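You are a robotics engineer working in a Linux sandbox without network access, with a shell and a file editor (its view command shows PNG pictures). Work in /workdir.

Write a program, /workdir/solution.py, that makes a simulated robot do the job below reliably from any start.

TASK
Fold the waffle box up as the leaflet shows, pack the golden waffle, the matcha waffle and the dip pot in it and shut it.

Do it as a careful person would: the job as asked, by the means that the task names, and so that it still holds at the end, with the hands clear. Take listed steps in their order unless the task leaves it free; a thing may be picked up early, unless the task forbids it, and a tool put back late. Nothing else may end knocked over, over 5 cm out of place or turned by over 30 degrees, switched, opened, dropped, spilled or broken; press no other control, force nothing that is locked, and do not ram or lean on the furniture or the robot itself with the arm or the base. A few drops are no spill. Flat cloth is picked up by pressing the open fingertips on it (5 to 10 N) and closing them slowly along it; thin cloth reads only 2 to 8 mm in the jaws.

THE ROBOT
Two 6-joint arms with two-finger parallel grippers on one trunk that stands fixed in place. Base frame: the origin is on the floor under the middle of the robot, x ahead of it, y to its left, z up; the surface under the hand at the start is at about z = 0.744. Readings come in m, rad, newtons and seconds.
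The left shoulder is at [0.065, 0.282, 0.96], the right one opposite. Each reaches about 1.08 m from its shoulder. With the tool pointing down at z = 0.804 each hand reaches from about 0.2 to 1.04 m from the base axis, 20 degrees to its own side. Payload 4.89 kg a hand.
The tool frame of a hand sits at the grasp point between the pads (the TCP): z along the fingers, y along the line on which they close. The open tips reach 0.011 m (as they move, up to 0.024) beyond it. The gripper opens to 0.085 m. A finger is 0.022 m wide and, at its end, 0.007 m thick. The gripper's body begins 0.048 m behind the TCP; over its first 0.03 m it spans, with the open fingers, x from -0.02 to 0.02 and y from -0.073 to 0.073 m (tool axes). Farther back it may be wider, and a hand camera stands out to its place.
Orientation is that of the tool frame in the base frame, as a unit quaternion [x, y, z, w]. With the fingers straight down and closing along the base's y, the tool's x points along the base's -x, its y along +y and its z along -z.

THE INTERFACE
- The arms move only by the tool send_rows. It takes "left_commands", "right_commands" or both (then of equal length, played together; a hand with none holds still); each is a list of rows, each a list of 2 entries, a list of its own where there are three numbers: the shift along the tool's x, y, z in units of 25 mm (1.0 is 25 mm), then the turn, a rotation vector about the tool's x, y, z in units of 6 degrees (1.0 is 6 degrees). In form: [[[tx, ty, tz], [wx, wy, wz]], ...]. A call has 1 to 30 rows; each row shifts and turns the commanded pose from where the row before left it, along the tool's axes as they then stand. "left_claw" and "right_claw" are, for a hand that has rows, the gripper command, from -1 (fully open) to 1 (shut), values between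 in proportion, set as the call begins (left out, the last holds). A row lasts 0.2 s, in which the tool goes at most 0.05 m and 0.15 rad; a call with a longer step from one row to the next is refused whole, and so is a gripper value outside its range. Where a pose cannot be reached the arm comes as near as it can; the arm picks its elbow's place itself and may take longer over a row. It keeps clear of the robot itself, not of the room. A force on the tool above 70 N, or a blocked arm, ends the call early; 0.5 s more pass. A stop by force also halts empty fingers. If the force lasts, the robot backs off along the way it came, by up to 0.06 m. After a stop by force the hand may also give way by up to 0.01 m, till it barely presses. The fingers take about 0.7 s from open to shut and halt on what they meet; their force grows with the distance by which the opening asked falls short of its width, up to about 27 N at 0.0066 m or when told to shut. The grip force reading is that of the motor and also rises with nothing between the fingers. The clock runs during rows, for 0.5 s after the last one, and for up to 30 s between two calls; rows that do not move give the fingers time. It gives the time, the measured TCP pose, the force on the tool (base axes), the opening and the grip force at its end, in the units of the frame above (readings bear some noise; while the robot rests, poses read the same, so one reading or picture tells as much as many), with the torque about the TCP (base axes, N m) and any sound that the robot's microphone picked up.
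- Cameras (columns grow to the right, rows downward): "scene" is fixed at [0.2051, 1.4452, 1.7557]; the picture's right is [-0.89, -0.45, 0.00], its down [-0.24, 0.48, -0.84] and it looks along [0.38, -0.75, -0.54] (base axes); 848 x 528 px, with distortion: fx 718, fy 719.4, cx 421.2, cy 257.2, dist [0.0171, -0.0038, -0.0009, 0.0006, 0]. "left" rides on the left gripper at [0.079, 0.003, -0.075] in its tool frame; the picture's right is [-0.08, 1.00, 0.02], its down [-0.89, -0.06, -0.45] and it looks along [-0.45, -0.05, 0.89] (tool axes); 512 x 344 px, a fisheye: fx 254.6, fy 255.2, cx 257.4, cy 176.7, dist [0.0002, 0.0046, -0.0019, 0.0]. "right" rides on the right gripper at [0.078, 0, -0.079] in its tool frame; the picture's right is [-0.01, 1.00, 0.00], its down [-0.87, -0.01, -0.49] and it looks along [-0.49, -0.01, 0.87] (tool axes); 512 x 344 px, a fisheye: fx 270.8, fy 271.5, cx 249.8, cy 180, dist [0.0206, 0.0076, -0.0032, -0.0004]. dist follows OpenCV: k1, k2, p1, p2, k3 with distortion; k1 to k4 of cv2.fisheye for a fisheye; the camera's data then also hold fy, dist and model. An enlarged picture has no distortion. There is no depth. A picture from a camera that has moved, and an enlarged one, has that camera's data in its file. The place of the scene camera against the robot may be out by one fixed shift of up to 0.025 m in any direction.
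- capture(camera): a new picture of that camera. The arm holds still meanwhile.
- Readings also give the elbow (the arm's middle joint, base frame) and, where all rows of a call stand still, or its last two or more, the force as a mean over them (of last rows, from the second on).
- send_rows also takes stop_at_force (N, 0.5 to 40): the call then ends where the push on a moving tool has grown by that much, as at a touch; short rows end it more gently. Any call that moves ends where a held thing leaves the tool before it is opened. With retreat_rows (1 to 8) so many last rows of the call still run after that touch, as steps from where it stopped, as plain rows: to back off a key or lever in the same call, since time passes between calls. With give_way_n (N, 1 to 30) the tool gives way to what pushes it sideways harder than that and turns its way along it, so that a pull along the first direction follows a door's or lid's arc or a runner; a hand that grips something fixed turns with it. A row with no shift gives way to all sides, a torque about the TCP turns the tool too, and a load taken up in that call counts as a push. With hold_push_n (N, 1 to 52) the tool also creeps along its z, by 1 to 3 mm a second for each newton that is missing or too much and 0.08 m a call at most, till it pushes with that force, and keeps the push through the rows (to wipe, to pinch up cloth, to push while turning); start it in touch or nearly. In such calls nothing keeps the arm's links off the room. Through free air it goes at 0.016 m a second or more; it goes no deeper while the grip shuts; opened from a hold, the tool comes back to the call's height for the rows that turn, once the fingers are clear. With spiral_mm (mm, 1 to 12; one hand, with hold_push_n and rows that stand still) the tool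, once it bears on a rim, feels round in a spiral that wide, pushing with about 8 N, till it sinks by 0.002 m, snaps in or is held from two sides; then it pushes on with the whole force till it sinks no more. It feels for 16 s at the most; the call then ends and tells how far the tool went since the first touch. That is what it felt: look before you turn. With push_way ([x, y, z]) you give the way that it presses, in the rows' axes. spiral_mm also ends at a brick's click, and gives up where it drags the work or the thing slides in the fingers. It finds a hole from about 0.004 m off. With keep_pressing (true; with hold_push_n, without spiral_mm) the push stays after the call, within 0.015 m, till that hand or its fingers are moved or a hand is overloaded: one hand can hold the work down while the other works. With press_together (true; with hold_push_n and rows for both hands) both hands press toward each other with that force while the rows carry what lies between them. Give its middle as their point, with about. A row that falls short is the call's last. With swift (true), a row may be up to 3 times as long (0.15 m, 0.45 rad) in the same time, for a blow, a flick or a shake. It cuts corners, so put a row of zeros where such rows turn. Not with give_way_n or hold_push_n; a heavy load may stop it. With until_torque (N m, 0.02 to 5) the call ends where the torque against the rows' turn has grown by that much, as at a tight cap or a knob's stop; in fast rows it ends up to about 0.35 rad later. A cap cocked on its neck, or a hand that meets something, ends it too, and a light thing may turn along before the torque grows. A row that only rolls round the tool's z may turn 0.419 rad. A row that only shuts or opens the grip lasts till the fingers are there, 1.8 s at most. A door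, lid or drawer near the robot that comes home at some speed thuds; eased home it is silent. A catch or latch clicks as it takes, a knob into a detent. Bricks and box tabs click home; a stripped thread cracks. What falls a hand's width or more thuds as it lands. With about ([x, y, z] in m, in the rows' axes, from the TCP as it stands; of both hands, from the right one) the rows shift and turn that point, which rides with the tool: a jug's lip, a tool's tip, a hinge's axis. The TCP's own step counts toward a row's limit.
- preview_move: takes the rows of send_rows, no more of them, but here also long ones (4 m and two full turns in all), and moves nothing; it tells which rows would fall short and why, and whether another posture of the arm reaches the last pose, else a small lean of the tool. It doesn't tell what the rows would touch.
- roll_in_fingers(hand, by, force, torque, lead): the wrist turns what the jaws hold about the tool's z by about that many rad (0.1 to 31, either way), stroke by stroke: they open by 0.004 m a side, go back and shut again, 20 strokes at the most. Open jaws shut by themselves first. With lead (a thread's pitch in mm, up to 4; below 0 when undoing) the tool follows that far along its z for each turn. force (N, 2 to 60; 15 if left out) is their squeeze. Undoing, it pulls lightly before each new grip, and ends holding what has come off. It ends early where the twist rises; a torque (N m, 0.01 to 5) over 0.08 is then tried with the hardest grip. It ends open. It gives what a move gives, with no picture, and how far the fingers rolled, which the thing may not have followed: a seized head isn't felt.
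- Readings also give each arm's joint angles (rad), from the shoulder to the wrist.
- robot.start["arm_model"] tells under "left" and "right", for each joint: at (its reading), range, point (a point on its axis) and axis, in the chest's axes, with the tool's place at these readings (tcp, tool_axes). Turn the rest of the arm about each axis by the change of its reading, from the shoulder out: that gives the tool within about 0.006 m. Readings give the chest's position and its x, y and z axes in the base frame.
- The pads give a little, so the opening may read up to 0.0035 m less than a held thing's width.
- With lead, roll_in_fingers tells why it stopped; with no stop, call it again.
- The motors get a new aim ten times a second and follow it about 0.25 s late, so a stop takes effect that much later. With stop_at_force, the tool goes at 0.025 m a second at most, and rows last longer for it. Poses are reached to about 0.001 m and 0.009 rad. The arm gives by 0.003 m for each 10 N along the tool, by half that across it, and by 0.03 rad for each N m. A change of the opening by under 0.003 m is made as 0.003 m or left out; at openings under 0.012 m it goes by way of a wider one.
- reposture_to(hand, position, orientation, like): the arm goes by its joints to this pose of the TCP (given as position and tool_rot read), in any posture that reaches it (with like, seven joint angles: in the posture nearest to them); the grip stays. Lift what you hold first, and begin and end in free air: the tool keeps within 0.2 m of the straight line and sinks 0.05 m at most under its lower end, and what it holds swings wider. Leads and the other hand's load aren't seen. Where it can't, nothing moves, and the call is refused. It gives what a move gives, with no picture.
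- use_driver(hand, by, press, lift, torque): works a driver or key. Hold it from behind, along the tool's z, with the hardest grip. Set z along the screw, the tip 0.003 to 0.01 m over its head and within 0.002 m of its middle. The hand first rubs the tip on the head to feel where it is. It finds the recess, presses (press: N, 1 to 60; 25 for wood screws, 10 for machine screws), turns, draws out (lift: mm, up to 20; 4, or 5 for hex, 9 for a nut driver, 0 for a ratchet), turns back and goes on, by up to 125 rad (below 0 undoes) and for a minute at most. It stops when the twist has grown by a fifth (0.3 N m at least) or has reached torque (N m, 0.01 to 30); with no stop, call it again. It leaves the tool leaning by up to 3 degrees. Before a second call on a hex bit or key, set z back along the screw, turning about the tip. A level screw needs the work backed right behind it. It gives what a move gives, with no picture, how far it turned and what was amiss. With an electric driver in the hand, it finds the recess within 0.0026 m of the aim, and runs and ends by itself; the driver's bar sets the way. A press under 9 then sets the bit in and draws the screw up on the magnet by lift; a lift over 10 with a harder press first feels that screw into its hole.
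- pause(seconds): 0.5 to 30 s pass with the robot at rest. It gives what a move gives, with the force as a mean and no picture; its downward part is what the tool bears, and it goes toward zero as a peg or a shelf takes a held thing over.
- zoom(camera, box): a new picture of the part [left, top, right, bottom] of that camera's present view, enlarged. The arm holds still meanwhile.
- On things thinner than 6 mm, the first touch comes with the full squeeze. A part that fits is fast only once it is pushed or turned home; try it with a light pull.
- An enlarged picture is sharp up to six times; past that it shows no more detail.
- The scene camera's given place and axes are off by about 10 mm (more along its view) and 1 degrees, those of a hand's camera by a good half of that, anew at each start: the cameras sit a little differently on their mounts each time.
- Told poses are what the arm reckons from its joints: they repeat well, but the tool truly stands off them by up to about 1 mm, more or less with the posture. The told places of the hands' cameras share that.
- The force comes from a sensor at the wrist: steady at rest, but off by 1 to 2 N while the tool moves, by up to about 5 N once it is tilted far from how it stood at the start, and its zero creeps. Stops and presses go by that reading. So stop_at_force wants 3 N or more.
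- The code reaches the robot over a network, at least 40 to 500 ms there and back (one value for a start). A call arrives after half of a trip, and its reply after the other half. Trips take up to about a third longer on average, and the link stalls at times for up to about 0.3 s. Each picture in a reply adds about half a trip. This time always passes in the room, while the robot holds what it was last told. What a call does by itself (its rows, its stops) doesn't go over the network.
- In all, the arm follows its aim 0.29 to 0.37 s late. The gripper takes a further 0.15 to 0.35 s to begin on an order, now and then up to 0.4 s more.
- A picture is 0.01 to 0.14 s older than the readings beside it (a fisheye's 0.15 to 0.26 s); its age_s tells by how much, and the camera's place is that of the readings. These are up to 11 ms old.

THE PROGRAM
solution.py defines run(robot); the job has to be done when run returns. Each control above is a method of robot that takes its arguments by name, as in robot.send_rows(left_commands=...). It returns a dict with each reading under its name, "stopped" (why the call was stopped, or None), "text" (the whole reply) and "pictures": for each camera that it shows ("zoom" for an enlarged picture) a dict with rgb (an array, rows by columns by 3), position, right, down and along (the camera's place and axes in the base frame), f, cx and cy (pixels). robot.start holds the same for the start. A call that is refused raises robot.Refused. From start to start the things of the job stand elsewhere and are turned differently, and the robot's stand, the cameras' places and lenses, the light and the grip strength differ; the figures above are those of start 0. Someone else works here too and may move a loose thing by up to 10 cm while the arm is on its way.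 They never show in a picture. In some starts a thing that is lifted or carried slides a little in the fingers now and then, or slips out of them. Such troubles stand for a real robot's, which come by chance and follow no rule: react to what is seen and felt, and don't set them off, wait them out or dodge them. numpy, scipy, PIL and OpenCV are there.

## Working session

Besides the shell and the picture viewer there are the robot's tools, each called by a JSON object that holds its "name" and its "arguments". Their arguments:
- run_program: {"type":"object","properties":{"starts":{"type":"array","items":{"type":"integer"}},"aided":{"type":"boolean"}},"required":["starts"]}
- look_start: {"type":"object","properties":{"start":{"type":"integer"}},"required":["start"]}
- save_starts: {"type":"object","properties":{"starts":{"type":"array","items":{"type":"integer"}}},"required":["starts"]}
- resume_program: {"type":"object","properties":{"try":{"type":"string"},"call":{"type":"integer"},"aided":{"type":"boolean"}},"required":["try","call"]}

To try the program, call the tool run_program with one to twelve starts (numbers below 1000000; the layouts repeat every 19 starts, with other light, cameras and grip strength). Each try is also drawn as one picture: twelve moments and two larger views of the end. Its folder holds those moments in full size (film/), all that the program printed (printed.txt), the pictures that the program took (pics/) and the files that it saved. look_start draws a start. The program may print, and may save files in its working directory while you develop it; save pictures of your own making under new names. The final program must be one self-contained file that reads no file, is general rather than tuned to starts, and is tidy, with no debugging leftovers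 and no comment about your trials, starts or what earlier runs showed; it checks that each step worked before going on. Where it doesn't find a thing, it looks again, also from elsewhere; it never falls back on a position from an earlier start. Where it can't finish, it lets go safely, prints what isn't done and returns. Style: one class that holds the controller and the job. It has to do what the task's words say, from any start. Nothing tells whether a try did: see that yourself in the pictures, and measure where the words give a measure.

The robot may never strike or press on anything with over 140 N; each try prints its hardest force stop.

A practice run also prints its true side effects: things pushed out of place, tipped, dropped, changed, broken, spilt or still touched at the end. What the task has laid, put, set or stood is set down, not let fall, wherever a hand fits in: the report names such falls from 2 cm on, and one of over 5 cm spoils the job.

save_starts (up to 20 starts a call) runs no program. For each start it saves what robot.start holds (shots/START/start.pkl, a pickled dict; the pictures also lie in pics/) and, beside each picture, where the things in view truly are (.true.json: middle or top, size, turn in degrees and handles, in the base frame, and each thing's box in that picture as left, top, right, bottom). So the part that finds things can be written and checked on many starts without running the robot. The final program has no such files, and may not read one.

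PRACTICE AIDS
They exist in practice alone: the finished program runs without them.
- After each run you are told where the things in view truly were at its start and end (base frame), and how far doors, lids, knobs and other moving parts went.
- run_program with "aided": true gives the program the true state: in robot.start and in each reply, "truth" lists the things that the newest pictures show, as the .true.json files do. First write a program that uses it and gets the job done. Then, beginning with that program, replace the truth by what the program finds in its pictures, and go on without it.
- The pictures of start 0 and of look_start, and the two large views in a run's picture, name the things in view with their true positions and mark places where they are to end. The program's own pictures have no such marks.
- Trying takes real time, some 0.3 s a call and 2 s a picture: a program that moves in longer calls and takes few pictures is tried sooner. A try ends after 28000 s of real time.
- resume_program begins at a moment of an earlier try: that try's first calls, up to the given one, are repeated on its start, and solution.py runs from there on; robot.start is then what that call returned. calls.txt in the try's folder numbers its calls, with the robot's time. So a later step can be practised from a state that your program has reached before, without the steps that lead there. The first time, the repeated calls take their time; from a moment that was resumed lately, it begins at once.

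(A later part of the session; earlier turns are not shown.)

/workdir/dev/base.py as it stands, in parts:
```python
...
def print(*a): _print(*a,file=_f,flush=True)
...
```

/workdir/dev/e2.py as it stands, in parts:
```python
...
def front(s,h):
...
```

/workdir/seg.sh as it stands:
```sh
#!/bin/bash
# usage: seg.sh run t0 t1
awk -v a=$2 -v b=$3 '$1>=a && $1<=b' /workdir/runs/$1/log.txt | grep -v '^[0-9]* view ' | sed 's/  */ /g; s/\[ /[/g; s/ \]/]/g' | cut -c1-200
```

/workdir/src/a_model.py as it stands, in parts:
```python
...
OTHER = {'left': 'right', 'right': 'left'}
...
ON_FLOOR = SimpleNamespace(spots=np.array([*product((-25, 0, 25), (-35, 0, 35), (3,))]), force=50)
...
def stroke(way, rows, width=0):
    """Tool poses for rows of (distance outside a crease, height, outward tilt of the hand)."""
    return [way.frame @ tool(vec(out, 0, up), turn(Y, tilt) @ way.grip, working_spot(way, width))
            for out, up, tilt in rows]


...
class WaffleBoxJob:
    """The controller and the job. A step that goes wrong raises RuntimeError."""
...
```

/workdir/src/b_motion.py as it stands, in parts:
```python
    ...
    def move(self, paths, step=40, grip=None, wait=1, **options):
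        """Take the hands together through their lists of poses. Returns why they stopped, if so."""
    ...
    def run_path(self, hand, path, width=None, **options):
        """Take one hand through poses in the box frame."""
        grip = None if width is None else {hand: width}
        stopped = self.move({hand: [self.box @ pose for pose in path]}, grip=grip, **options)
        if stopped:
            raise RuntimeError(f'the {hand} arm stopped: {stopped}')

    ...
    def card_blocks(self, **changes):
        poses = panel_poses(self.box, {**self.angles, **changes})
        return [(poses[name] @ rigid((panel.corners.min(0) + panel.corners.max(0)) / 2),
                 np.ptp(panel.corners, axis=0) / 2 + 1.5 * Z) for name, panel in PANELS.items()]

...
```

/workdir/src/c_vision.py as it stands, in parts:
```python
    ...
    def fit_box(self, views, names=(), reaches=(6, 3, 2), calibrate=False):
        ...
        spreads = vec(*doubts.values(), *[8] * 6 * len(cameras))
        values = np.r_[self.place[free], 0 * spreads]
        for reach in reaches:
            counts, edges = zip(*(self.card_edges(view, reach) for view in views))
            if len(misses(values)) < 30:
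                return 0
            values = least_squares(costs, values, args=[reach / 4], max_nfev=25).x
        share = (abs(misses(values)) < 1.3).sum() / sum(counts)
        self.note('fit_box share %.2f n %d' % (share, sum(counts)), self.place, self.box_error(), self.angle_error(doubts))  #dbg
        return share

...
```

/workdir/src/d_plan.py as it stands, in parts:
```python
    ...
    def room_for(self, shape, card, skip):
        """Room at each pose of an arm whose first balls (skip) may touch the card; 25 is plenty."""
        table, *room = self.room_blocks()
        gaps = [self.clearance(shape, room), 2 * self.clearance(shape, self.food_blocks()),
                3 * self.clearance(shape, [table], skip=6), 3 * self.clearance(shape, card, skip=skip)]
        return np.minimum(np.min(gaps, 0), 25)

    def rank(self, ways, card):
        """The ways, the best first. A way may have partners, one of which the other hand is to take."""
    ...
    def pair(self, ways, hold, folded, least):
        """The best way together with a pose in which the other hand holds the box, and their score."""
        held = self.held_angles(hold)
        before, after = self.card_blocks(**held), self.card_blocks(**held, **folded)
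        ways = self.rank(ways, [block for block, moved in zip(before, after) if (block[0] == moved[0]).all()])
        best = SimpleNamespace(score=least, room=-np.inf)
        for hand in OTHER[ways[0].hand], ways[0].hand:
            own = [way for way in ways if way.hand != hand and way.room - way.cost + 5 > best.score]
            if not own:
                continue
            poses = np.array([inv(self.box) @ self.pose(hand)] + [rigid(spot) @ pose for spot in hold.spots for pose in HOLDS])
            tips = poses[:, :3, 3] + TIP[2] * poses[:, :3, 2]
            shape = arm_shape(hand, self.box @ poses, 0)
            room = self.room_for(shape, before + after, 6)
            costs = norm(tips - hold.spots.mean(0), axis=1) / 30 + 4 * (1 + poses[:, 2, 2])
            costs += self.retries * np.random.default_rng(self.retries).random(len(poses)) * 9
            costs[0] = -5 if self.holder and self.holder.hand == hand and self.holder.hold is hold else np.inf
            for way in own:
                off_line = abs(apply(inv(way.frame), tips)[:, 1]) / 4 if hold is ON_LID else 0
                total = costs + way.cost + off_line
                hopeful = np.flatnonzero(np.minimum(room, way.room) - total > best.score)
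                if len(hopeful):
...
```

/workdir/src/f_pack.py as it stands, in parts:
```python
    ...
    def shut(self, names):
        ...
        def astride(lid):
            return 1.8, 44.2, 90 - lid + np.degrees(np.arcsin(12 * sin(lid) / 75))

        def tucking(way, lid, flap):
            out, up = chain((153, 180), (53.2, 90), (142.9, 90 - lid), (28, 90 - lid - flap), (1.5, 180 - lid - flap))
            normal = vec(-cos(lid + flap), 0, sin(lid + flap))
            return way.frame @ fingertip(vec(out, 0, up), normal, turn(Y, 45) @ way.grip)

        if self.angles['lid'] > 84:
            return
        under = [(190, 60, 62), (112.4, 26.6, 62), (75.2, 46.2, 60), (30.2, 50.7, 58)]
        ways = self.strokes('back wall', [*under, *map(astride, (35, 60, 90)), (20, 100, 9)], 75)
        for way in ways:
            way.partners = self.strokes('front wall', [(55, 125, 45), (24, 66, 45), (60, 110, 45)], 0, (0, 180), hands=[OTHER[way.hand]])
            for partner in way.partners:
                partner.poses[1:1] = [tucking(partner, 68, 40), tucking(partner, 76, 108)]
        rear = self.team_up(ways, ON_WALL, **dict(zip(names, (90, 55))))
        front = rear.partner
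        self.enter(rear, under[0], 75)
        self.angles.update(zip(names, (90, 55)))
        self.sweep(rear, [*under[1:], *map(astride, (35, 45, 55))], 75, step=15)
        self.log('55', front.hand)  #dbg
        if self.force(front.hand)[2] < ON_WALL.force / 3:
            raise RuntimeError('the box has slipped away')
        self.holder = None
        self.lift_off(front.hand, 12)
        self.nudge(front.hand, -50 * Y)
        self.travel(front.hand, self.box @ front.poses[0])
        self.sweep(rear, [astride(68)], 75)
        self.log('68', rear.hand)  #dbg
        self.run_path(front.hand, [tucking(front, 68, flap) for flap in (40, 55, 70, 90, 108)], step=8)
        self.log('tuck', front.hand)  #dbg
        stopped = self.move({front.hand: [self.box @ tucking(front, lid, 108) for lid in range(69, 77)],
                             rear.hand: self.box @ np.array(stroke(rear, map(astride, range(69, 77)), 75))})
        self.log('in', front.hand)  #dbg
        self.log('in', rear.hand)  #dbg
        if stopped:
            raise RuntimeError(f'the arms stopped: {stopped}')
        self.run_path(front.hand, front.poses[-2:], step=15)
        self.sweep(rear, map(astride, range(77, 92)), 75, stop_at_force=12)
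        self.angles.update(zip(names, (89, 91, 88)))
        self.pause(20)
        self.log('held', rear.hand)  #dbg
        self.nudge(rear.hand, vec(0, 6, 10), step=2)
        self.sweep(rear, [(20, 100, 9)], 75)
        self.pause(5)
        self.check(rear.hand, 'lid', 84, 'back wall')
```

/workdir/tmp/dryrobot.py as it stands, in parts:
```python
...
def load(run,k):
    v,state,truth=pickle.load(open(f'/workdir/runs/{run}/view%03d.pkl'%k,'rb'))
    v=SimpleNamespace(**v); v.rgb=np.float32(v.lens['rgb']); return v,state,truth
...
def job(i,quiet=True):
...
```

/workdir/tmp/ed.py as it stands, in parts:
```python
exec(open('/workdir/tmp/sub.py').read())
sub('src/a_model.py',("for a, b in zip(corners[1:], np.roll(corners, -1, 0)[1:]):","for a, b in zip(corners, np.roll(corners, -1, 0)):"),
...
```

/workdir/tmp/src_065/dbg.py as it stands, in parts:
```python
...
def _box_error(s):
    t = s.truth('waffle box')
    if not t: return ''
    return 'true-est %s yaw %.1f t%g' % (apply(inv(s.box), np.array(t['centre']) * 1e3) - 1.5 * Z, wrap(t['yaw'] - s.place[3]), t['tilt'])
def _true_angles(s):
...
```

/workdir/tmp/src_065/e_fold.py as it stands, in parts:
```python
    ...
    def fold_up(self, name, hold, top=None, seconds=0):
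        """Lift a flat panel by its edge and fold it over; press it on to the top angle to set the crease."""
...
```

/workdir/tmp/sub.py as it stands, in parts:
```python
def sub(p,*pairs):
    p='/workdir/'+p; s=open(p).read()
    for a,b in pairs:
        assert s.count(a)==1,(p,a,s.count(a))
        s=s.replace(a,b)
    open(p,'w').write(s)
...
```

View /workdir/runs/066_start113/film.png

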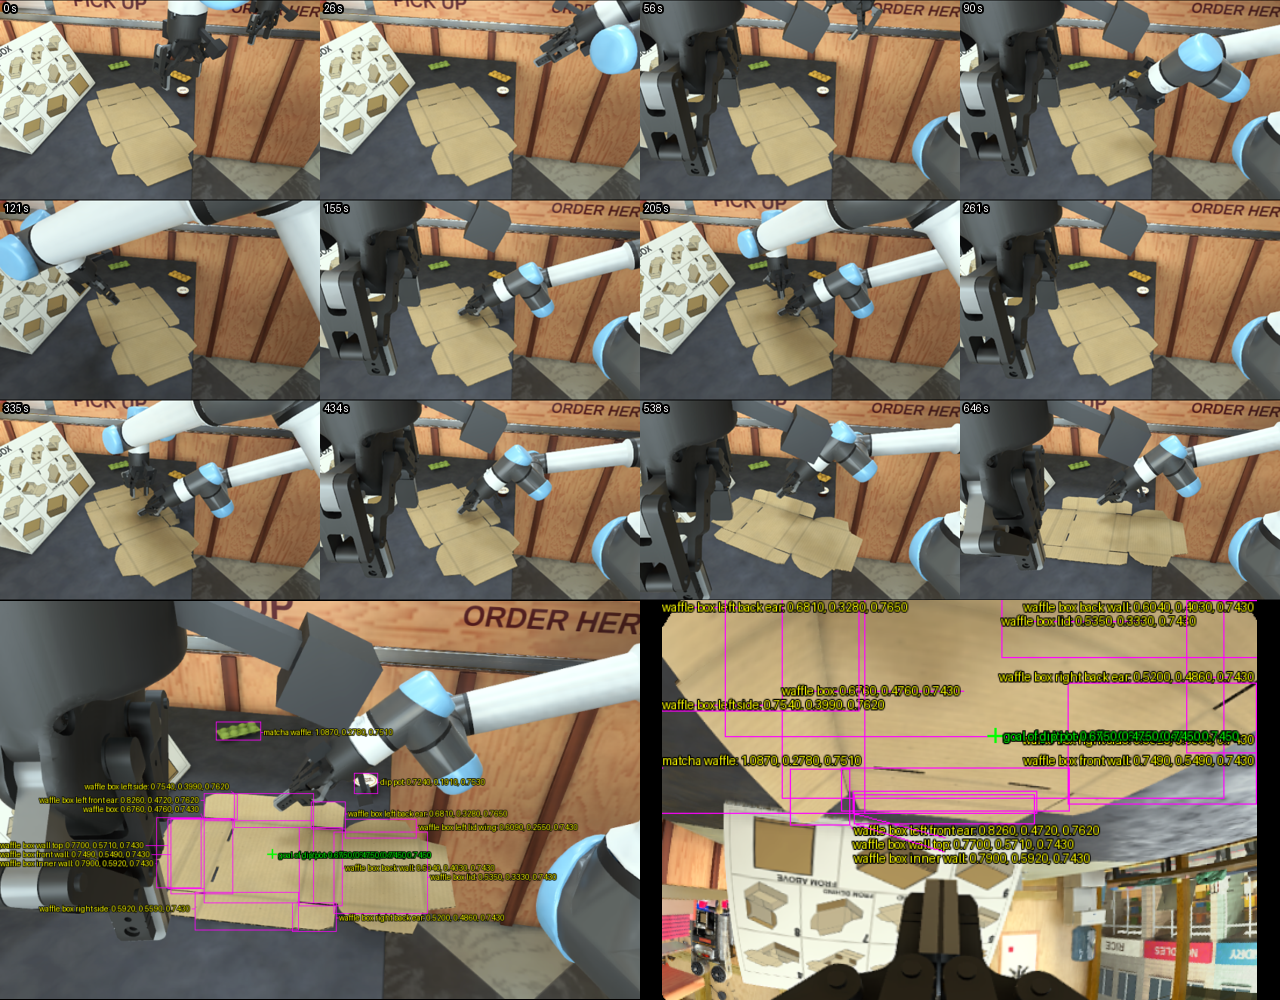

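```bash
cd /workdir && ./seg.sh 066_start99 470 505 | cut -c1-150; echo ...; ./seg.sh 066_start99 800 990 | cut -c1-130 | sed 's/fit_box share//; s/true-est//'
```

```text
472 side r at [-104.4 63.9 42.5] err [-6. 0.6 0.4] F [-18. -1.8 -4.] w0.0 LS=92 true-est [0.1 1.9 -0.6] yaw -0.2 t0
481 fit_box share 0.51 n 242 [706.5 106.1 742.1 181.] true-est [0.5 2.1 -0.6] yaw 0.0 t0 LBE 87/86
481 CHECK left back ear LS=89.8
481 STEP fold_ear right back ear
481 team right room 25 cost 1 hold 0
481 press l at [1.3 10.2 8.9] err [-3.8 -1.5 21.5] F [1.3 1. 48.7] w0.0 true-est [0.5 2.1 -0.6] yaw 0.0 t0
501 >> ["stopped in row 7 (right hand): the force on the tool changed by as much as was asked; the commanded pose now lies on the row's line, as far a
503 TROUBLE the right arm stopped: stopped in row 7 (right hand): the force on the tool changed by as much as was asked; the commanded pose now lies o
503 STEP fold_ear right back ear
...
810  0.73 n 326 [706.3 105.7 742.1 181.3]  [0.3 0.6 -0.6] yaw -0.3 t0 FW 29/35 IW 18/4
810 CHECK front wall 
810 STEP roll_front ('front wall', 'wall top', 'inner wall')
810 team left room 21 cost 0 hold 1
836 press r at [-4.2 28. 9.2] err [-3.8 -0. 26.4] F [-0.9 -1.8 49.] w0.0  [0.3 0.6 -0.6] yaw -0.3 t0
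841  0.69 n 222 [706.6 105. 742.1 181.2]  [0.6 -0.1 -0.6] yaw -0.2 t0 FW 34/35 IW 5/4
851 resync left [0. 0.9 -1.3] 0.004
852  0.69 n 506 [706.5 104.9 742.1 181.3]  [0.5 -0.1 -0.6] yaw -0.3 t0 FW 34/35 IW 7/4
864 sw l [-32.2 66.2] F [4.1 4.] FW=90.5 IW=21.7 LFE=90.4 RFE=90.2 RS=87.7 WT=55.3
868 sw l [-33.2 16.6] F [-6. 3.6] FW=89.8 IW=62 LFE=89.6 LS=90 RS=90 WT=96.6
871 sw l [-31. 18.4] F [-11.9 -3.9] FW=88.9 IW=64.8 RFE=89.5 WT=95.5
872 sw l [-30.2 19.3] F [-17.1 -7.] IW=66.2 WT=94.5
874 sw l [-29.2 19.3] F [-21.5 -9.] IW=68.6 WT=92.8
876 sw l [-27.5 19.7] F [-18.9 -7.6] IW=75.6 WT=88
877 sw l [-25.6 19.9] F [-21.1 -8.] IW=82.4 WT=83.4
879 sw l [-23.8 20.1] F [-21.8 -8.3] IW=88.9 WT=79.1
880 sw l [-21.9 20.1] F [-22.1 -8.6] IW=95.4 WT=75.1
882 sw l [-19.9 20.3] F [-21.7 -7.7] IW=101.7 WT=71.6
883 >> ['stopped in row 5 (right hand): the force on the tool passed its limit at 70 N (the readings are from after the stop); the
886 TROUBLE the left arm stopped: stopped in row 5 (right hand): the force on the tool passed its limit at 70 N (the readings are 
886 STEP roll_front ('front wall', 'wall top', 'inner wall')
901 resync right [1.4 2.6 2.5] 0.012
910  0.75 n 355 [706.1 108.7 742.1 181.2]  [1.1 0.6 -0.6] yaw -0.2 t0 FW 91/90 WT 28/70 IW 38/108
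917 resync left [-0.5 0.1 1.5] 0.003
918  0.66 n 735 [706. 108.5 742.1 181.2]  [1. 0.4 -0.6] yaw -0.2 t0 FW 91/90 WT 34/70 IW 41/108
918 team left room 21 cost 0 hold 1
930 resync left [-1.1 -0.4 -0.9] 0.004
936 resync right [2.3 -0.6 -0.1] 0.012
946 press r at [-4.1 27.2 8.9] err [-3. -0.9 26.3] F [0.8 -0.7 47.4] w0.0 FW=89.8 IW=108.3 WT=69.6  [1. 0.4 -0.6] yaw -0.2
952 resync left [1.6 0.6 0.5] 0.006
953  0.73 n 304 [706.9 108.5 742.1 181.2]  [1.9 0.5 -0.6] yaw -0.2 t0 
961 resync left [-1.1 0.2 -1.1] 0.005
966 sw l [-27.9 65.2] F [1.8 0.4] FW=51.5 IW=64.4 LFE=87.1 RFE=87.1 WT=52.4
971 sw l [-29. 14.7] F [1.6 0.2] FW=50.8
973 sw l [-21.9 18.] F [1.4 0.3] FW=44.6 IW=62.2
976 sw l [-32.1 90.5] F [1.8 0.6] 
982  0.66 n 259 [707.4 108. 742.1 181.1]  [2.4 -0.1 -0.6] yaw -0.1 t0 FW 47/45 IW 67/62
988  0.63 n 531 [706.4 108.2 742.1 181.2]  [1.4 0.2 -0.6] yaw -0.2 t0 FW 46/45 IW 67/62
988 CHECK front wall 
988 TROUBLE the front wall is not folded
988 STEP roll_front ('front wall', 'wall top', 'inner wall')
```

```bash
cd /workdir && ./seg.sh 066_start99 989 1200 | grep -v resync | cut -c1-130 | sed 's/fit_box share//; s/true-est//' | head -16; for r in 96 97 98 102 104 108; do echo == $r; awk '/STEP roll_front/{f=1} /STEP break_wall \(.back/{f=0} f' runs/066_start$r/log.txt | grep -E ' sw |heard' | tail -n +3 | awk '{printf "%s | ", $0}' | sed -E 's/[0-9]+ +sw [lr] //g; s/ (LFE|RFE|LS|RS|FW|WT)=[-0-9.]+//g; s/  */ /g; s/\[ /[/g; s/ \]/]/g; s/\.[0-9]*//g' | cut -c1-520; echo; done
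```

```text
1012  0.63 n 359 [706.5 109. 742.1 181.1]  [1.5 1. -0.6] yaw -0.1 t0 FW 42/45 WT 69/52 IW 49/62
1019  0.66 n 763 [705.3 108.9 742.1 181.4]  [0.3 0.9 -0.6] yaw -0.4 t0 FW 39/? WT 75/52 IW 39/62
1019 team left room 21 cost 0 hold 1
1047 press r at [-4.3 27.8 9.1] err [-3. -0.1 26.5] F [0.3 -0.4 47.7] w0.0  [0.3 0.9 -0.6] yaw -0.4 t0
1054  0.66 n 297 [706.9 109.4 742.1 181.1]  [2. 1.4 -0.6] yaw -0.1 t0 FW 40/45 IW 43/62
1066 sw l [-28.6 64.2] F [1.3 0.4] FW=51.5 LS=89.1 RS=89.1
1070 sw l [-29.5 13.3] F [1.2 0.4] FW=49.6 WT=53.6
1073 sw l [-22.4 15.7] F [1.4 0.3] FW=43.6 LFE=85.8 RFE=85.8 WT=51.9
1076 sw l [-31.6 89.5] F [1.5 0.3] 
1082  0.63 n 290 [706.4 109. 742.1 181.2]  [1.4 1. -0.6] yaw -0.2 t0 FW 49/44 IW 68/63
1089  0.63 n 576 [705.6 107.9 742.1 181.4]  [0.6 -0.1 -0.6] yaw -0.4 t0 FW 46/44 IW 65/63
1089 CHECK front wall 
1089 TROUBLE the front wall is not folded
1089 STEP roll_front ('front wall', 'wall top', 'inner wall')
1116  0.73 n 355 [706.5 108.8 742.1 181.1]  [1.5 0.8 -0.6] yaw -0.1 t0 FW 40/44 WT 73/52 IW 46/63
1123  0.62 n 763 [705.2 108.1 742.1 181.3]  [0.2 0.1 -0.6] yaw -0.3 t0 FW 40/? WT 68/? IW 47/63
== 96
[-32 16] F [-13 -3] IW=63 | [-31 16] F [-18 -4] IW=65 | [-28 16] F [-15 -4] IW=77 | [-24 17] F [-15 -4] IW=91 | [-21 17] F [-16 -4] IW=103 | [-17 17] F [-16 -4] IW=109 | [-16 17] F [-25 -4] | [-15 17] F [-24 -5] | 794 >> ['heard: click, click'] | [-16 11] F [-5 -1] IW=99 | [-31 89] F [-1 0] IW=98 | 

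== 97
[-30 19] F [-8 -0] IW=63 | [-28 20] F [-15 -2] IW=64 | [-27 21] F [-19 -2] IW=66 | [-23 22] F [-16 -1] IW=82 | [-20 22] F [-17 -1] IW=94 | [-17 22] F [-19 0] IW=105 | [-14 22] F [-18 0] IW=109 | [-14 22] F [-25 -0] IW=108 | 741 >> ['heard: click, click'] | [-14 11] F [-5 -2] IW=100 | [-31 88] F [0 0] IW=98 | 

== 98
[-28 18] F [-9 -1] IW=63 | [-25 21] F [-12 0] IW=65 | [-21 22] F [-11 0] IW=86 | [-16 23] F [-14 -2] IW=105 | [-12 23] F [-14 -2] IW=109 | [-9 23] F [-23 -3] | 785 >> ['heard: click, click'] | [-10 12] F [-5 0] IW=99 | [-32 90] F [0 0] IW=98 | 

== 102
[-29 18] F [-5 -0] IW=62 | [-26 21] F [-14 -0] IW=64 | [-23 22] F [-13 -0] IW=78 | [-19 23] F [-15 -0] IW=98 | [-16 23] F [-17 -0] IW=106 | [-13 23] F [-19 -0] IW=109 | [-12 22] F [-23 -0] IW=108 | 880 >> ['heard: click, click'] | [-12 12] F [-2 -0] IW=99 | [-32 90] F [-0 -0] IW=98 | 

== 104
[-30 19] F [-8 -0] IW=63 | [-28 22] F [-13 0] | [-27 22] F [-19 0] IW=64 | [-27 22] F [-23 -0] IW=65 | [-26 22] F [-22 0] IW=66 | [-26 22] F [-23 0] IW=67 | [-25 23] F [-25 -2] IW=68 | [-25 23] F [-25 -2] IW=70 | [-24 23] F [-25 -2] IW=74 | [-22 23] F [-27 -2] IW=79 | [-22 23] F [-25 -1] IW=83 | [-20 23] F [-27 -2] IW=88 | [-20 23] F [-28 -2] IW=93 | [-18 23] F [-27 -2] IW=97 | [-17 23] F [-29 -0] IW=101 | [-15 23] F [-28 -0] IW=107 | [-15 12] F [-4 -1] IW=109 | [-14 13] F [-16 0] IW=110 | [-14 13] F [-30 0] | [-13

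== 108
[-30 17] F [-10 -3] IW=63 | [-29 17] F [-17 -6] IW=65 | [-26 17] F [-15 -5] IW=78 | [-23 18] F [-15 -6] IW=91 | [-18 18] F [-15 -6] IW=104 | [-15 18] F [-16 -6] IW=109 | [-14 18] F [-25 -7] | 804 >> ['heard: click, click'] | [-14 12] F [-4 -1] IW=99 | [-31 90] F [0 -0] IW=98 | 
```

```bash
cd /workdir && for r in 96 97 98 99 102 104 108; do echo -n "$r: "; grep -E 'fit_box.* [LR]S [0-9]+/' runs/066_start$r/log.txt | grep -oE '[LR]S [0-9]+/[0-9]+' | tr '\n' ' '; grep 'ear 90' runs/066_start$r/log.txt | grep -oE 'F \[[^]]*\]' | sed -E 's/\.[0-9]*//g; s/  */ /g' | tr '\n' ' '; echo; done; ./seg.sh 066_start99 503 575 | grep -v resync | cut -c1-150; ./seg.sh 066_start104 406 480 | grep -E 'ear |press|side' | cut -c1-150
```

```text
96: RS 90/86 LS 87/87 F [-0 0 -0] F [-0 0 0] F [-0 -2 -1 ] F [-0 -1 0] 
97: LS 88/88 RS 87/86 F [0 1 0 ] F [1 0 0] F [-0 -1 -1] F [-1 -2 0 ] 
98: LS 87/87 RS 90/89 F [1 0 0] F [1 1 0 ] F [ 0 -1 0 ] F [-0 -1 0] 
99: RS 88/87 LS 88/87 LS 86/87 F [-0 0 -0] F [ 0 -0 -1 ] F [ 0 -0 -1] F [ 0 0 -0] 
102: LS 87/88 RS 88/88 F [1 2 0] F [-0 1 -1] F [ 0 -0 -0] F [-0 -2 0] 
104: LS 90/89 RS 87/87 F [-0 1 0] F [-0 2 -0] F [-0 -2 0] F [-0 -2 0] 
108: RS 89/86 LS 88/87 F [0 1 0] F [0 1 0] F [ 0 -0 0] F [ 2 -0 0] 
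503 TROUBLE the right arm stopped: stopped in row 7 (right hand): the force on the tool changed by as much as was asked; the commanded pose now lies o
503 STEP fold_ear right back ear
522 fit_box share 0.51 n 295 [706.3 105.4 742.1 181.2] true-est [0.3 0.4 -0.6] yaw -0.2 t0 RBE 19/18
528 fit_box share 0.54 n 601 [706.8 105.5 742.1 181.1] true-est [0.8 0.5 -0.6] yaw -0.1 t0 RBE 18/18
528 team right room 25 cost 1 hold 1
550 press l at [-25. -25.5 7.] err [-5.3 -1.6 23.3] F [0. 1. 49.7] w0.0 RBE=18 true-est [0.8 0.5 -0.6] yaw -0.1 t0
559 fit_box share 0.55 n 220 [707. 106.4 742.1 181.2] true-est [1. 1.3 -0.6] yaw -0.2 t0 
406 STEP fold_ear left back ear
470 press r at [25.4 -26.9 9.1] err [5.7 -0.2 28.7] F [-0.1 1.9 49.2] w0.0 LBE=20.8 true-est [-0.1 0. -0.9] yaw 0.2 t0
```

```bash
cd /workdir && ./seg.sh 066_start97 2045 2262 | grep -v resync | cut -c1-150 | sed 's/fit_box share//; s/true-est//'; echo; ./seg.sh 066_start102 2130 2350 | grep -v resync | cut -c1-150 | sed 's/fit_box share//; s/true-est//'
```

```text
2048 packed [47.2 47.2 24.] d:  [-0.5 -1.5 0.1] yaw 39 t0 [48 48 23]
2048 at [-39.3 5.6 3. 45.1]
2048 STEP raise_lid ('back wall', 'lid', 'flap')
2048 team left room 25 cost 0 hold 1
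2065 press r at [4. -63.6 61.5] err [-0.2 0.7 10.9] F [-0.2 -0.1 17.1] w0.0 IW=92.4 WT=86.9  [-0.1 -2.1 0.6] yaw 0.1 t0
2070  0.52 n 310 [607. 385.5 747.9 31.9]  [-0.8 -1.2 0.6] yaw 0.1 t0 F 59/? LW 99/? RW 97/96 BW 34/32 L 3/?
2079  0.42 n 620 [605.6 384.1 747.9 31.5]  [1.2 -0.8 0.6] yaw 0.5 t0 F 60/60 LW 99/97 RW 97/? BW 36/? L 1/?
2095  0.67 n 718 [607. 384.6 747.9 31.8]  [-0.4 -0.5 0.6] yaw 0.2 t0 F 59/? LW 98/? RW 97/? BW 35/32 L 2/5
2109 sw l [-70.2 158.] F [1.8 -0.1] IW=90.9 L=34.1 WT=88.3
2126 sw l [234.7 130.1] F [0.5 -0.2] LBE=85.9 L=11.4 LF=53.8
2130  0.49 n 306 [607.1 385. 747.9 31.8]  [0.2 -1.3 0.6] yaw 0.2 t0 F 53/? LW 99/? RW 97/96 BW 37/32 L 7/?
2139  0.47 n 622 [606.8 384.9 747.9 31.8]  [0.6 -1.4 0.6] yaw 0.2 t0 F 54/54 LW 98/97 RW 97/? BW 35/? L 8/?
2139 CHECK back wall 
2139 STEP shut ('back wall', 'lid', 'flap')
2139 team left room 25 cost 0 hold 1
2164 press r at [-50.8 -64.7 64.7] err [1.3 0.4 10.3] F [2.1 1.5 18.9] w0.0  [-0.3 -0.9 0.6] yaw 0.2 t0
2170  0.51 n 305 [606. 384.6 747.9 31.5]  [0.5 -1.1 0.6] yaw 0.5 t0 F 53/54 LW 100/? RW 97/96 BW 34/32 L 10/?
2179  0.49 n 619 [605.8 384.2 747.9 31.4]  [0.9 -0.8 0.6] yaw 0.6 t0 F 54/54 LW 98/97 RW 97/? BW 35/? L 8/12
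2196 sw l [2.2 45.1] F [-0.2 1.4] BW=89.1 LBE=89.6 L=53.3 RBE=89.6
2196 55 r at [-49.7 -65.6 64.6] err [0.9 -0.2 10.2] F [0.7 0.2 18.6] w0.0  [1.2 -2.2 0.6] yaw 0.6 t0
2203 sw l [2.5 45.5] F [-0.3 1.9] BW=90.5 L=63.2
2203 68 l at [-0.7 42. 56.8] err [-0.6 0.9 1.5] F [0.1 -0.3 1.9] w75.1  [1. -4.4 0.6] yaw -0.4 t0
2207 tuck r at [-0.6 -67.4 82.7] err [-0.5 0.3 1.7] F [0.6 -2.5 1.5] w0.0 BW=89.7 L=68.1 LF=94.7  [0.7 2.8 0.6] yaw -0.4 t0
2210 in r at [-0.5 -71.3 62.7] err [-0.5 -0.4 2.1] F [1.8 -3.7 3.9] w0.0 L=72.7  [0.2 1.9 0.6] yaw -0.4 t0
2210 in l at [-0.8 41.7 53.6] err [-0.8 1.7 3.3] F [-3.3 2.7 7.4] w75.9  [0.2 1.9 0.6] yaw -0.4 t0
2214 >> ["stopped in row 8 (left hand): the force on the tool changed by as much as was asked; the commanded pose now lies on the row's line, as far a
2214 TROUBLE the left arm stopped: stopped in row 8 (left hand): the force on the tool changed by as much as was asked; the commanded pose now lies on
2214 STEP shut ('back wall', 'lid', 'flap')
2241  0.31 n 495 [598.7 411.4 747.9 -58.9]  [29.2 -6.7 0.6] yaw 89.9 t0 LW 98/97 RW 97/96 BW 83/48 L 56/41 F 11/61
2254  0.37 n 557 [608.8 416.3 747.9 -59.2]  [28.2 -17.7 0.6] yaw 90.2 t0 F 48/61 LW 98/97 RW 97/96 BW 94/48 L 64/41
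2260  0.18 n 717 [602.3 422.6 747.9 -59.2]  [36.9 -15.4 0.6] yaw 90.2 t0 LW 98/97 RW 97/96 BW 92/? L 43/41 F 21/61
2260 TROUBLE the box can't be made out
2260 STEP shut ('back wall', 'lid', 'flap')

2152 press r at [-48. -66.1 63.8] err [-0. 0.4 9.6] F [-0.4 1.1 18.9] w0.0  [0.1 -1.5 0.5] yaw -0.0 t0
2156  0.68 n 304 [574.1 429.8 732. 38.6]  [1.7 -2.5 0.5] yaw 0.4 t0 F 53/54 LW 99/? RW 91/90 BW 35/32 L 8/?
2163  0.65 n 628 [574.3 430.1 732. 38.6]  [1.5 -2.6 0.5] yaw 0.4 t0 F 52/54 LW 99/? RW 90/? BW 32/32 L 12/?
2182 sw l [1.9 44.7] F [1.8 1.8] BW=89 IW=85.7 LBE=89.6 L=52.7 RBE=89.6 WT=93.5
2182 55 r at [-45. -68. 63.5] err [0.5 -0.8 9.4] F [-1.5 -1. 18.8] w0.0  [1.6 -4. 0.5] yaw 0.4 t0
2190 sw l [1.6 44.6] F [0.5 1.8] BW=90.5 L=63.3
2190 68 l at [1.4 41.2 55.9] err [1.4 0. 0.6] F [-1. 0.5 1.8] w75.1  [1.3 -7.6 0.5] yaw 0.4 t0
2194 tuck r at [-1.1 -68.7 80.8] err [-1.1 -1. -0.2] F [0.3 -3.7 1.4] w0.0 L=69.1 LF=95.3  [1.6 2.4 0.5] yaw -0.6 t0
2197 in r at [-0.9 -72.6 62.5] err [-0.9 -1.7 1.9] F [0.6 -4.3 4.5] w0.0 BW=89.8 L=72  [1.6 2.4 0.5] yaw -0.6 t0
2197 in l at [1.9 41.4 54.] err [1.9 1.6 3.6] F [-2.8 4. 8.2] w76.0  [1.6 2.4 0.5] yaw -0.6 t0
2204 sw l [1.8 47.3] F [-0.5 10.] BW=90.5 L=86.5 LF=29.5
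2224 held l at [1.9 40. 43.8] err [1.8 0.4 3.4] F [-2.9 -0.3 9.] w75.7 LF=26  [1.9 -0.4 0.5] yaw -0.6 t0
2228 sw l [21. 100.2] F [-0.7 -0.1] BW=81.5 L=58.4 LF=44.4
2237  0.86 n 256 [579.1 432.6 732. 37.4]  [-2.4 -1.4 0.5] yaw -0.4 t0 F 82/47 LW 98/97 RW 90/90 BW 63/? L 54/56
2245  0.51 n 585 [575.1 429.4 732. 37.4]  [2.7 -1.3 0.5] yaw -0.4 t0 F 88/47 LW 99/97 RW 90/90 BW 63/? L 51/53
2245 CHECK lid L=52.6 LF=47.4
2245 TROUBLE the lid is not folded
2245 STEP shut ('back wall', 'lid', 'flap')
2265  0.37 n 342 [531.5 490.5 732. 37.5]  [0. -76.3 0.5] yaw -0.5 t0 F 37/47 LW 98/97 RW 89/90 BW 113/? L 0/53
2276  0.76 n 559 [576.7 430.7 732. 37.5]  [0.6 -1.4 0.5] yaw -0.5 t0 F 47/47 LW 97/97 RW 90/90 BW 53/51 L 51/53
2276 team left room 25 cost 0 hold 1
2298 press r at [-46. -65.8 63.5] err [1.3 0.2 9.7] F [-1.3 -0.2 17.8] w0.0 LBE=87.3  [0.6 -1.4 0.5] yaw -0.5 t0
2302  0.76 n 344 [576.2 430.9 732. 37.6]  [0.8 -1.8 0.5] yaw 0.4 t0 F 48/47 LW 97/97 RW 90/? BW 54/? L 50/53
2308  0.75 n 697 [576.3 430.7 732. 37.6]  [1. -1.6 0.5] yaw 0.4 t0 F 48/47 LW 97/97 RW 88/? BW 54/? L 50/53
2323 sw l [3.3 46.1] F [1.4 0.2] BW=84 LBE=89.3 L=59.9
2323 55 r at [-45.7 -65.7 63.5] err [1.4 0.3 9.7] F [-1.2 0.6 17.6] w0.0  [1. -1.6 0.5] yaw 0.4 t0
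2332 sw l [2.5 45.] F [0.3 1.5] BW=85.1 L=70.8
2332 68 l at [-0.1 42. 56.1] err [-0.2 0.8 0.9] F [-0.8 0.3 1.5] w75.1  [0.1 -6. 0.5] yaw 0.4 t0
2336 tuck r at [0.9 -68.5 82.2] err [0.8 -0.8 1.1] F [-0.4 -4.4 0.7] w0.0 L=73.3 LF=89.8  [0.8 -0.2 0.5] yaw 0.4 t0
2339 in r at [1. -72.5 63.7] err [0.9 -1.7 2.9] F [-0.1 -4.9 4.4] w0.0 BW=86 L=76.7 LF=90.9  [0.8 -0.2 0.5] yaw 0.4 t0
2339 in l at [-0.1 42.3 53.2] err [-0.1 2.3 2.9] F [-1.3 5.4 4.7] w75.7  [0.8 -0.2 0.5] yaw 0.4 t0
2344 >> ["stopped in row 7 (left hand): the force on the tool changed by as much as was asked; the commanded pose now lies on the row's line, as far a
2344 TROUBLE the left arm stopped: stopped in row 7 (left hand): the force on the tool changed by as much as was asked; the commanded pose now lies on
2344 STEP shut ('back wall', 'lid', 'flap')
```

```bash
cd /workdir && for r in 066_start96 066_start98 066_start104 066_start108 061_start95 061_start103; do echo == $r; grep -E '^[0-9]+ (68|tuck|in|held) ' runs/$r/log.txt | tail -5 | sed -E 's/at \[[^]]*\] //; s/true-est//; s/  */ /g; s/\[ /[/g; s/ \]/]/g; s/ yaw.*//' | cut -c6-120; done
```

```text
== 066_start96
68 r err [-0.3 -0.2 1.4] F [0.3 0.6 1.6] w75.7 [-2.5 -1.6 -1.7]
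tuck l err [-0.5 -0.6 0.1] F [0.2 -3.5 2.3] w0.0 BW=89.4 L=67.4 LF=97 [-2.4 2.4 -1.7]
in l err [0.3 0. -0.4] F [-0.6 -3. 1.6] w0.0 L=75.2 LF=99.5 [-2.4 2.4 -1.7]
in r err [-0.5 1.1 0.5] F [0.4 3.7 -0.1] w75.7 [-2.4 2.4 -1.7]
held r err [0.2 0.2 0.2] F [0.6 0.2 0.8] w75.1 [-1.5 -2.7 -1.7]
== 066_start98
68 l err [1.6 0.7 0.1] F [-0.7 -0.3 1.9] w75.5 [-0.1 -7.2 0.]
tuck r err [-0.4 -0.1 0.2] F [0.6 -4. 2.5] w0.0 BW=89.6 L=69.3 LF=95.7 [-0.4 3.8 0.]
in r err [-0.5 0.1 -0.3] F [0.5 -3.5 1.5] w0.0 L=77.4 LF=98.9 [-0.3 2.8 0.]
in l err [1. 1.4 -0.9] F [-0.3 3. -0.2] w75.5 [-0.3 2.8 0.]
held l err [1.2 -0.1 -0.1] F [-0.6 -0.2 1.] w75.2 [-0.6 -3.3 0.]
== 066_start104
68 l err [0.4 0.5 0.3] F [2.2 -0.2 1.3] w75.5 [-0.5 -3.3 -0.9]
tuck r err [-1.2 -0.2 0.8] F [0.8 -3.8 1.7] w0.0 BW=85.5 L=73.2 LF=93.5 [-0.2 -1.1 -0.9]
in r err [-1.2 -0.4 1.4] F [-1.8 -3. 2.7] w0.0 BW=86.5 L=80.2 LF=95 [0.3 -0.3 -0.9]
in l err [0.4 0.9 -0.9] F [2.2 2.2 -2.1] w75.5 [0.3 -0.3 -0.9]
held l err [0.6 0.7 -0.1] F [2. -1.5 0.1] w75.2 [-0.2 -1.1 -0.9]
== 066_start108
68 r err [-0.5 -0. 0.3] F [0.8 -0.4 0.9] w75.6 [-0. -3.3 -0.1]
tuck l err [-0.5 -1.7 -0.2] F [0.9 -3.7 2.6] w0.0 BW=85.6 LBE=89.3 L=73.8 LF=93.6 RBE=89.3 [0.7 -1.2 -0.1]
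in l err [0. -1.3 1.2] F [0.1 -3.1 3.8] w0.0 BW=86.6 L=80.3 LF=96 [0.7 -1.2 -0.1]
in r err [-0.7 0.2 -0.8] F [0.8 2.9 -2.] w75.6 [0.7 -1.2 -0.1]
held r err [-0.3 -0.1 -0.] F [0.1 -0.5 -1.6] w75.2 BW=87.7 L=93.3 LF=86.5 [0.8 -2.2 -0.1]
== 061_start95
68 l err [-1. -0.6 0.9] F [1.1 0.2 3.] w75.6 [-1.5 -5.9 0.3]
tuck r err [-0.3 -1. 0.1] F [-0.1 -4. 2.1] w0.0 BW=85.7 L=74.3 LF=92.3 [-1.3 -0.9 0.3]
in r err [-0.3 -0.8 2.] F [0.1 -4.3 4.8] w0.0 BW=86.6 L=80.8 LF=93.4 [-2.3 0.1 0.3]
in l err [-1.3 0.9 -0.2] F [1.3 2.3 -0.1] w76.0 [-2.3 0.1 0.3]
held l err [-1.5 -0.4 0.7] F [1.5 -0.2 2.1] w75.1 [-1.3 -1.9 0.3]
== 061_start103
68 r err [0. -0.1 1.7] F [-0.7 0.5 2.8] w75.1 [1.2 -5.6 -0.6]
tuck l err [-0.5 -0.8 -0.] F [-1. -3.1 2.1] w0.0 BW=89.4 L=68.3 LF=96.5 [-0.3 2.5 -0.6]
in l err [0. -0.7 -0.1] F [-0.3 -2.8 2.] w0.0 L=76 LF=97.6 [-0.3 2.5 -0.6]
in r err [-0.2 1.3 0.7] F [-1.2 3.2 0.4] w75.7 [-0.3 2.5 -0.6]
held r err [0.1 0.1 0.5] F [-0.4 -1. 1.7] w75.1 [0.3 -3.6 -0.6]
```

```bash
cd /workdir
cat > tmp/e1.py <<'EOF'
exec(open('/workdir/tmp/sub.py').read())
sub('src/f_pack.py',("""        self.run_path(front.hand, [tucking(front, 68, flap) for flap in (40, 55, 70, 90, 108)], step=8)
        self.log('tuck', front.hand)  #dbg
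        stopped = self.move({front.hand: [self.box @ tucking(front, lid, 108) for lid in range(69, 77)],
                             rear.hand: self.box @ np.array(stroke(rear, map(astride, range(69, 77)), 75))})
        self.log('in', front.hand)  #dbg
        self.log('in', rear.hand)  #dbg
        if stopped:
            raise RuntimeError(f'the arms stopped: {stopped}')
""","""        spring = self.load(rear)[1]
        self.run_path(front.hand, [tucking(front, 68, flap) for flap in (40, 55, 70, 90, 108)], step=8)
        for flap in (122, 134, 146):
            together([68, *range(68, 77)], flap)
            self.log('in', front.hand)  #dbg
            self.log('in', rear.hand)  #dbg
            if self.load(rear)[1] < spring + 1.5:
                break
            together(range(76, 67, -1), flap)
        else:
            raise RuntimeError('the flap stands on the front wall')
"""),
("""        if self.angles['lid'] > 84:
""","""        def together(lids, flap):
            stopped = self.move({front.hand: [self.box @ tucking(front, lid, flap) for lid in lids],
                                 rear.hand: [self.box @ pose for pose in stroke(rear, map(astride, lids), 75)]})
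            if stopped:
                raise RuntimeError(f'the arms stopped: {stopped}')

        if self.angles['lid'] > 84:
"""),("tucking(partner, 76, 108)","tucking(partner, 76, 122)"))
sub('src/d_plan.py',("""        before, after = self.card_blocks(**held), self.card_blocks(**held, **folded)
        ways = self.rank(ways, [block for block, moved in zip(before, after) if (block[0] == moved[0]).all()])
""","""        stages = [self.card_blocks(**held, **dict(zip(folded, angles)))
                  for angles in np.linspace([self.angles[name] for name in folded], list(folded.values()), 6)]
        still = [blocks[0] for blocks in zip(*stages) if (blocks[0][0] == blocks[-1][0]).all()]
        swept = [block for blocks in zip(*stages) if (blocks[0][0] != blocks[-1][0]).any() for block in blocks]
        ways = self.rank(ways, still)
"""),("self.room_for(shape, before + after, 6)","self.room_for(shape, still + swept, 6)"))
EOF
python3 tmp/e1.py && ./build.sh dev/x5.py && cat > tmp/t10.py <<'EOF'
exec(open('/workdir/tmp/dryrobot.py').read())
class Stop(Exception): pass
def team(s,ways,hold,**f):
    p=s.pair(ways,hold,f,-90); out.append('%.0f/%.0f%s %s'%(p.room,p.score,p.way.hand[0],np.int32(p.why)) if p.room>-99 else 'none'); raise Stop
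WaffleBoxJob.team_up=team
for i in map(int,sys.argv[1:]):
    s=job(i); out=[]; t=time.time()
    for side in s.near,OTHER[s.near]:
        with suppress(Stop): s.fold_up(side+' side',ON_FLOOR,151,12)
    print(i,*out,'%.0fs'%(time.time()-t))
EOF
./dry.sh tmp/t10.py $(seq 0 18)
```

```text
0 25/24l [ 25 25 756] 25/24l [ 25 25 364] 1s
1 25/24l [ 25 25 226] none 1s
2 25/24r [ 25 25 692] 19/10l [ 18 25 154] 1s
3 25/24l [ 25 25 756] 25/24r [ 25 25 132] 1s
4 25/24l [ 25 25 132] 24/15l [ 24 25 682] 1s
5 25/22l [ 25 25 647] 25/20l [ 25 25 148] 1s
6 25/24l [ 25 25 756] 4/-18r [ 3 25 410] 1s
7 9/5l [ 25 9 349] 25/23l [ 25 25 150] 1s
8 25/24l [ 25 25 508] 13/3l [ 12 25 399] 1s
9 25/24r [ 25 25 692] 25/24l [ 25 25 164] 1s
10 25/24l [ 25 25 132] 25/20r [ 25 25 676] 1s
11 25/24r [ 25 25 692] 25/24l [ 25 25 164] 1s
12 25/24l [ 25 25 132] 25/24r [ 25 25 756] 1s
13 25/24l [ 25 25 132] 23/14r [ 22 25 762] 1s
14 25/24r [ 25 25 692] 25/24l [ 25 25 164] 1s
15 25/24l [ 25 25 508] 3/-22l [ 2 25 399] 1s
16 25/24l [ 25 25 756] 23/14r [ 23 25 138] 1s
17 -9/-54l [25 -9 54] 20/18l [ 19 23 152] 1s
18 none 15/13l [ 25 15 240] 0s
```

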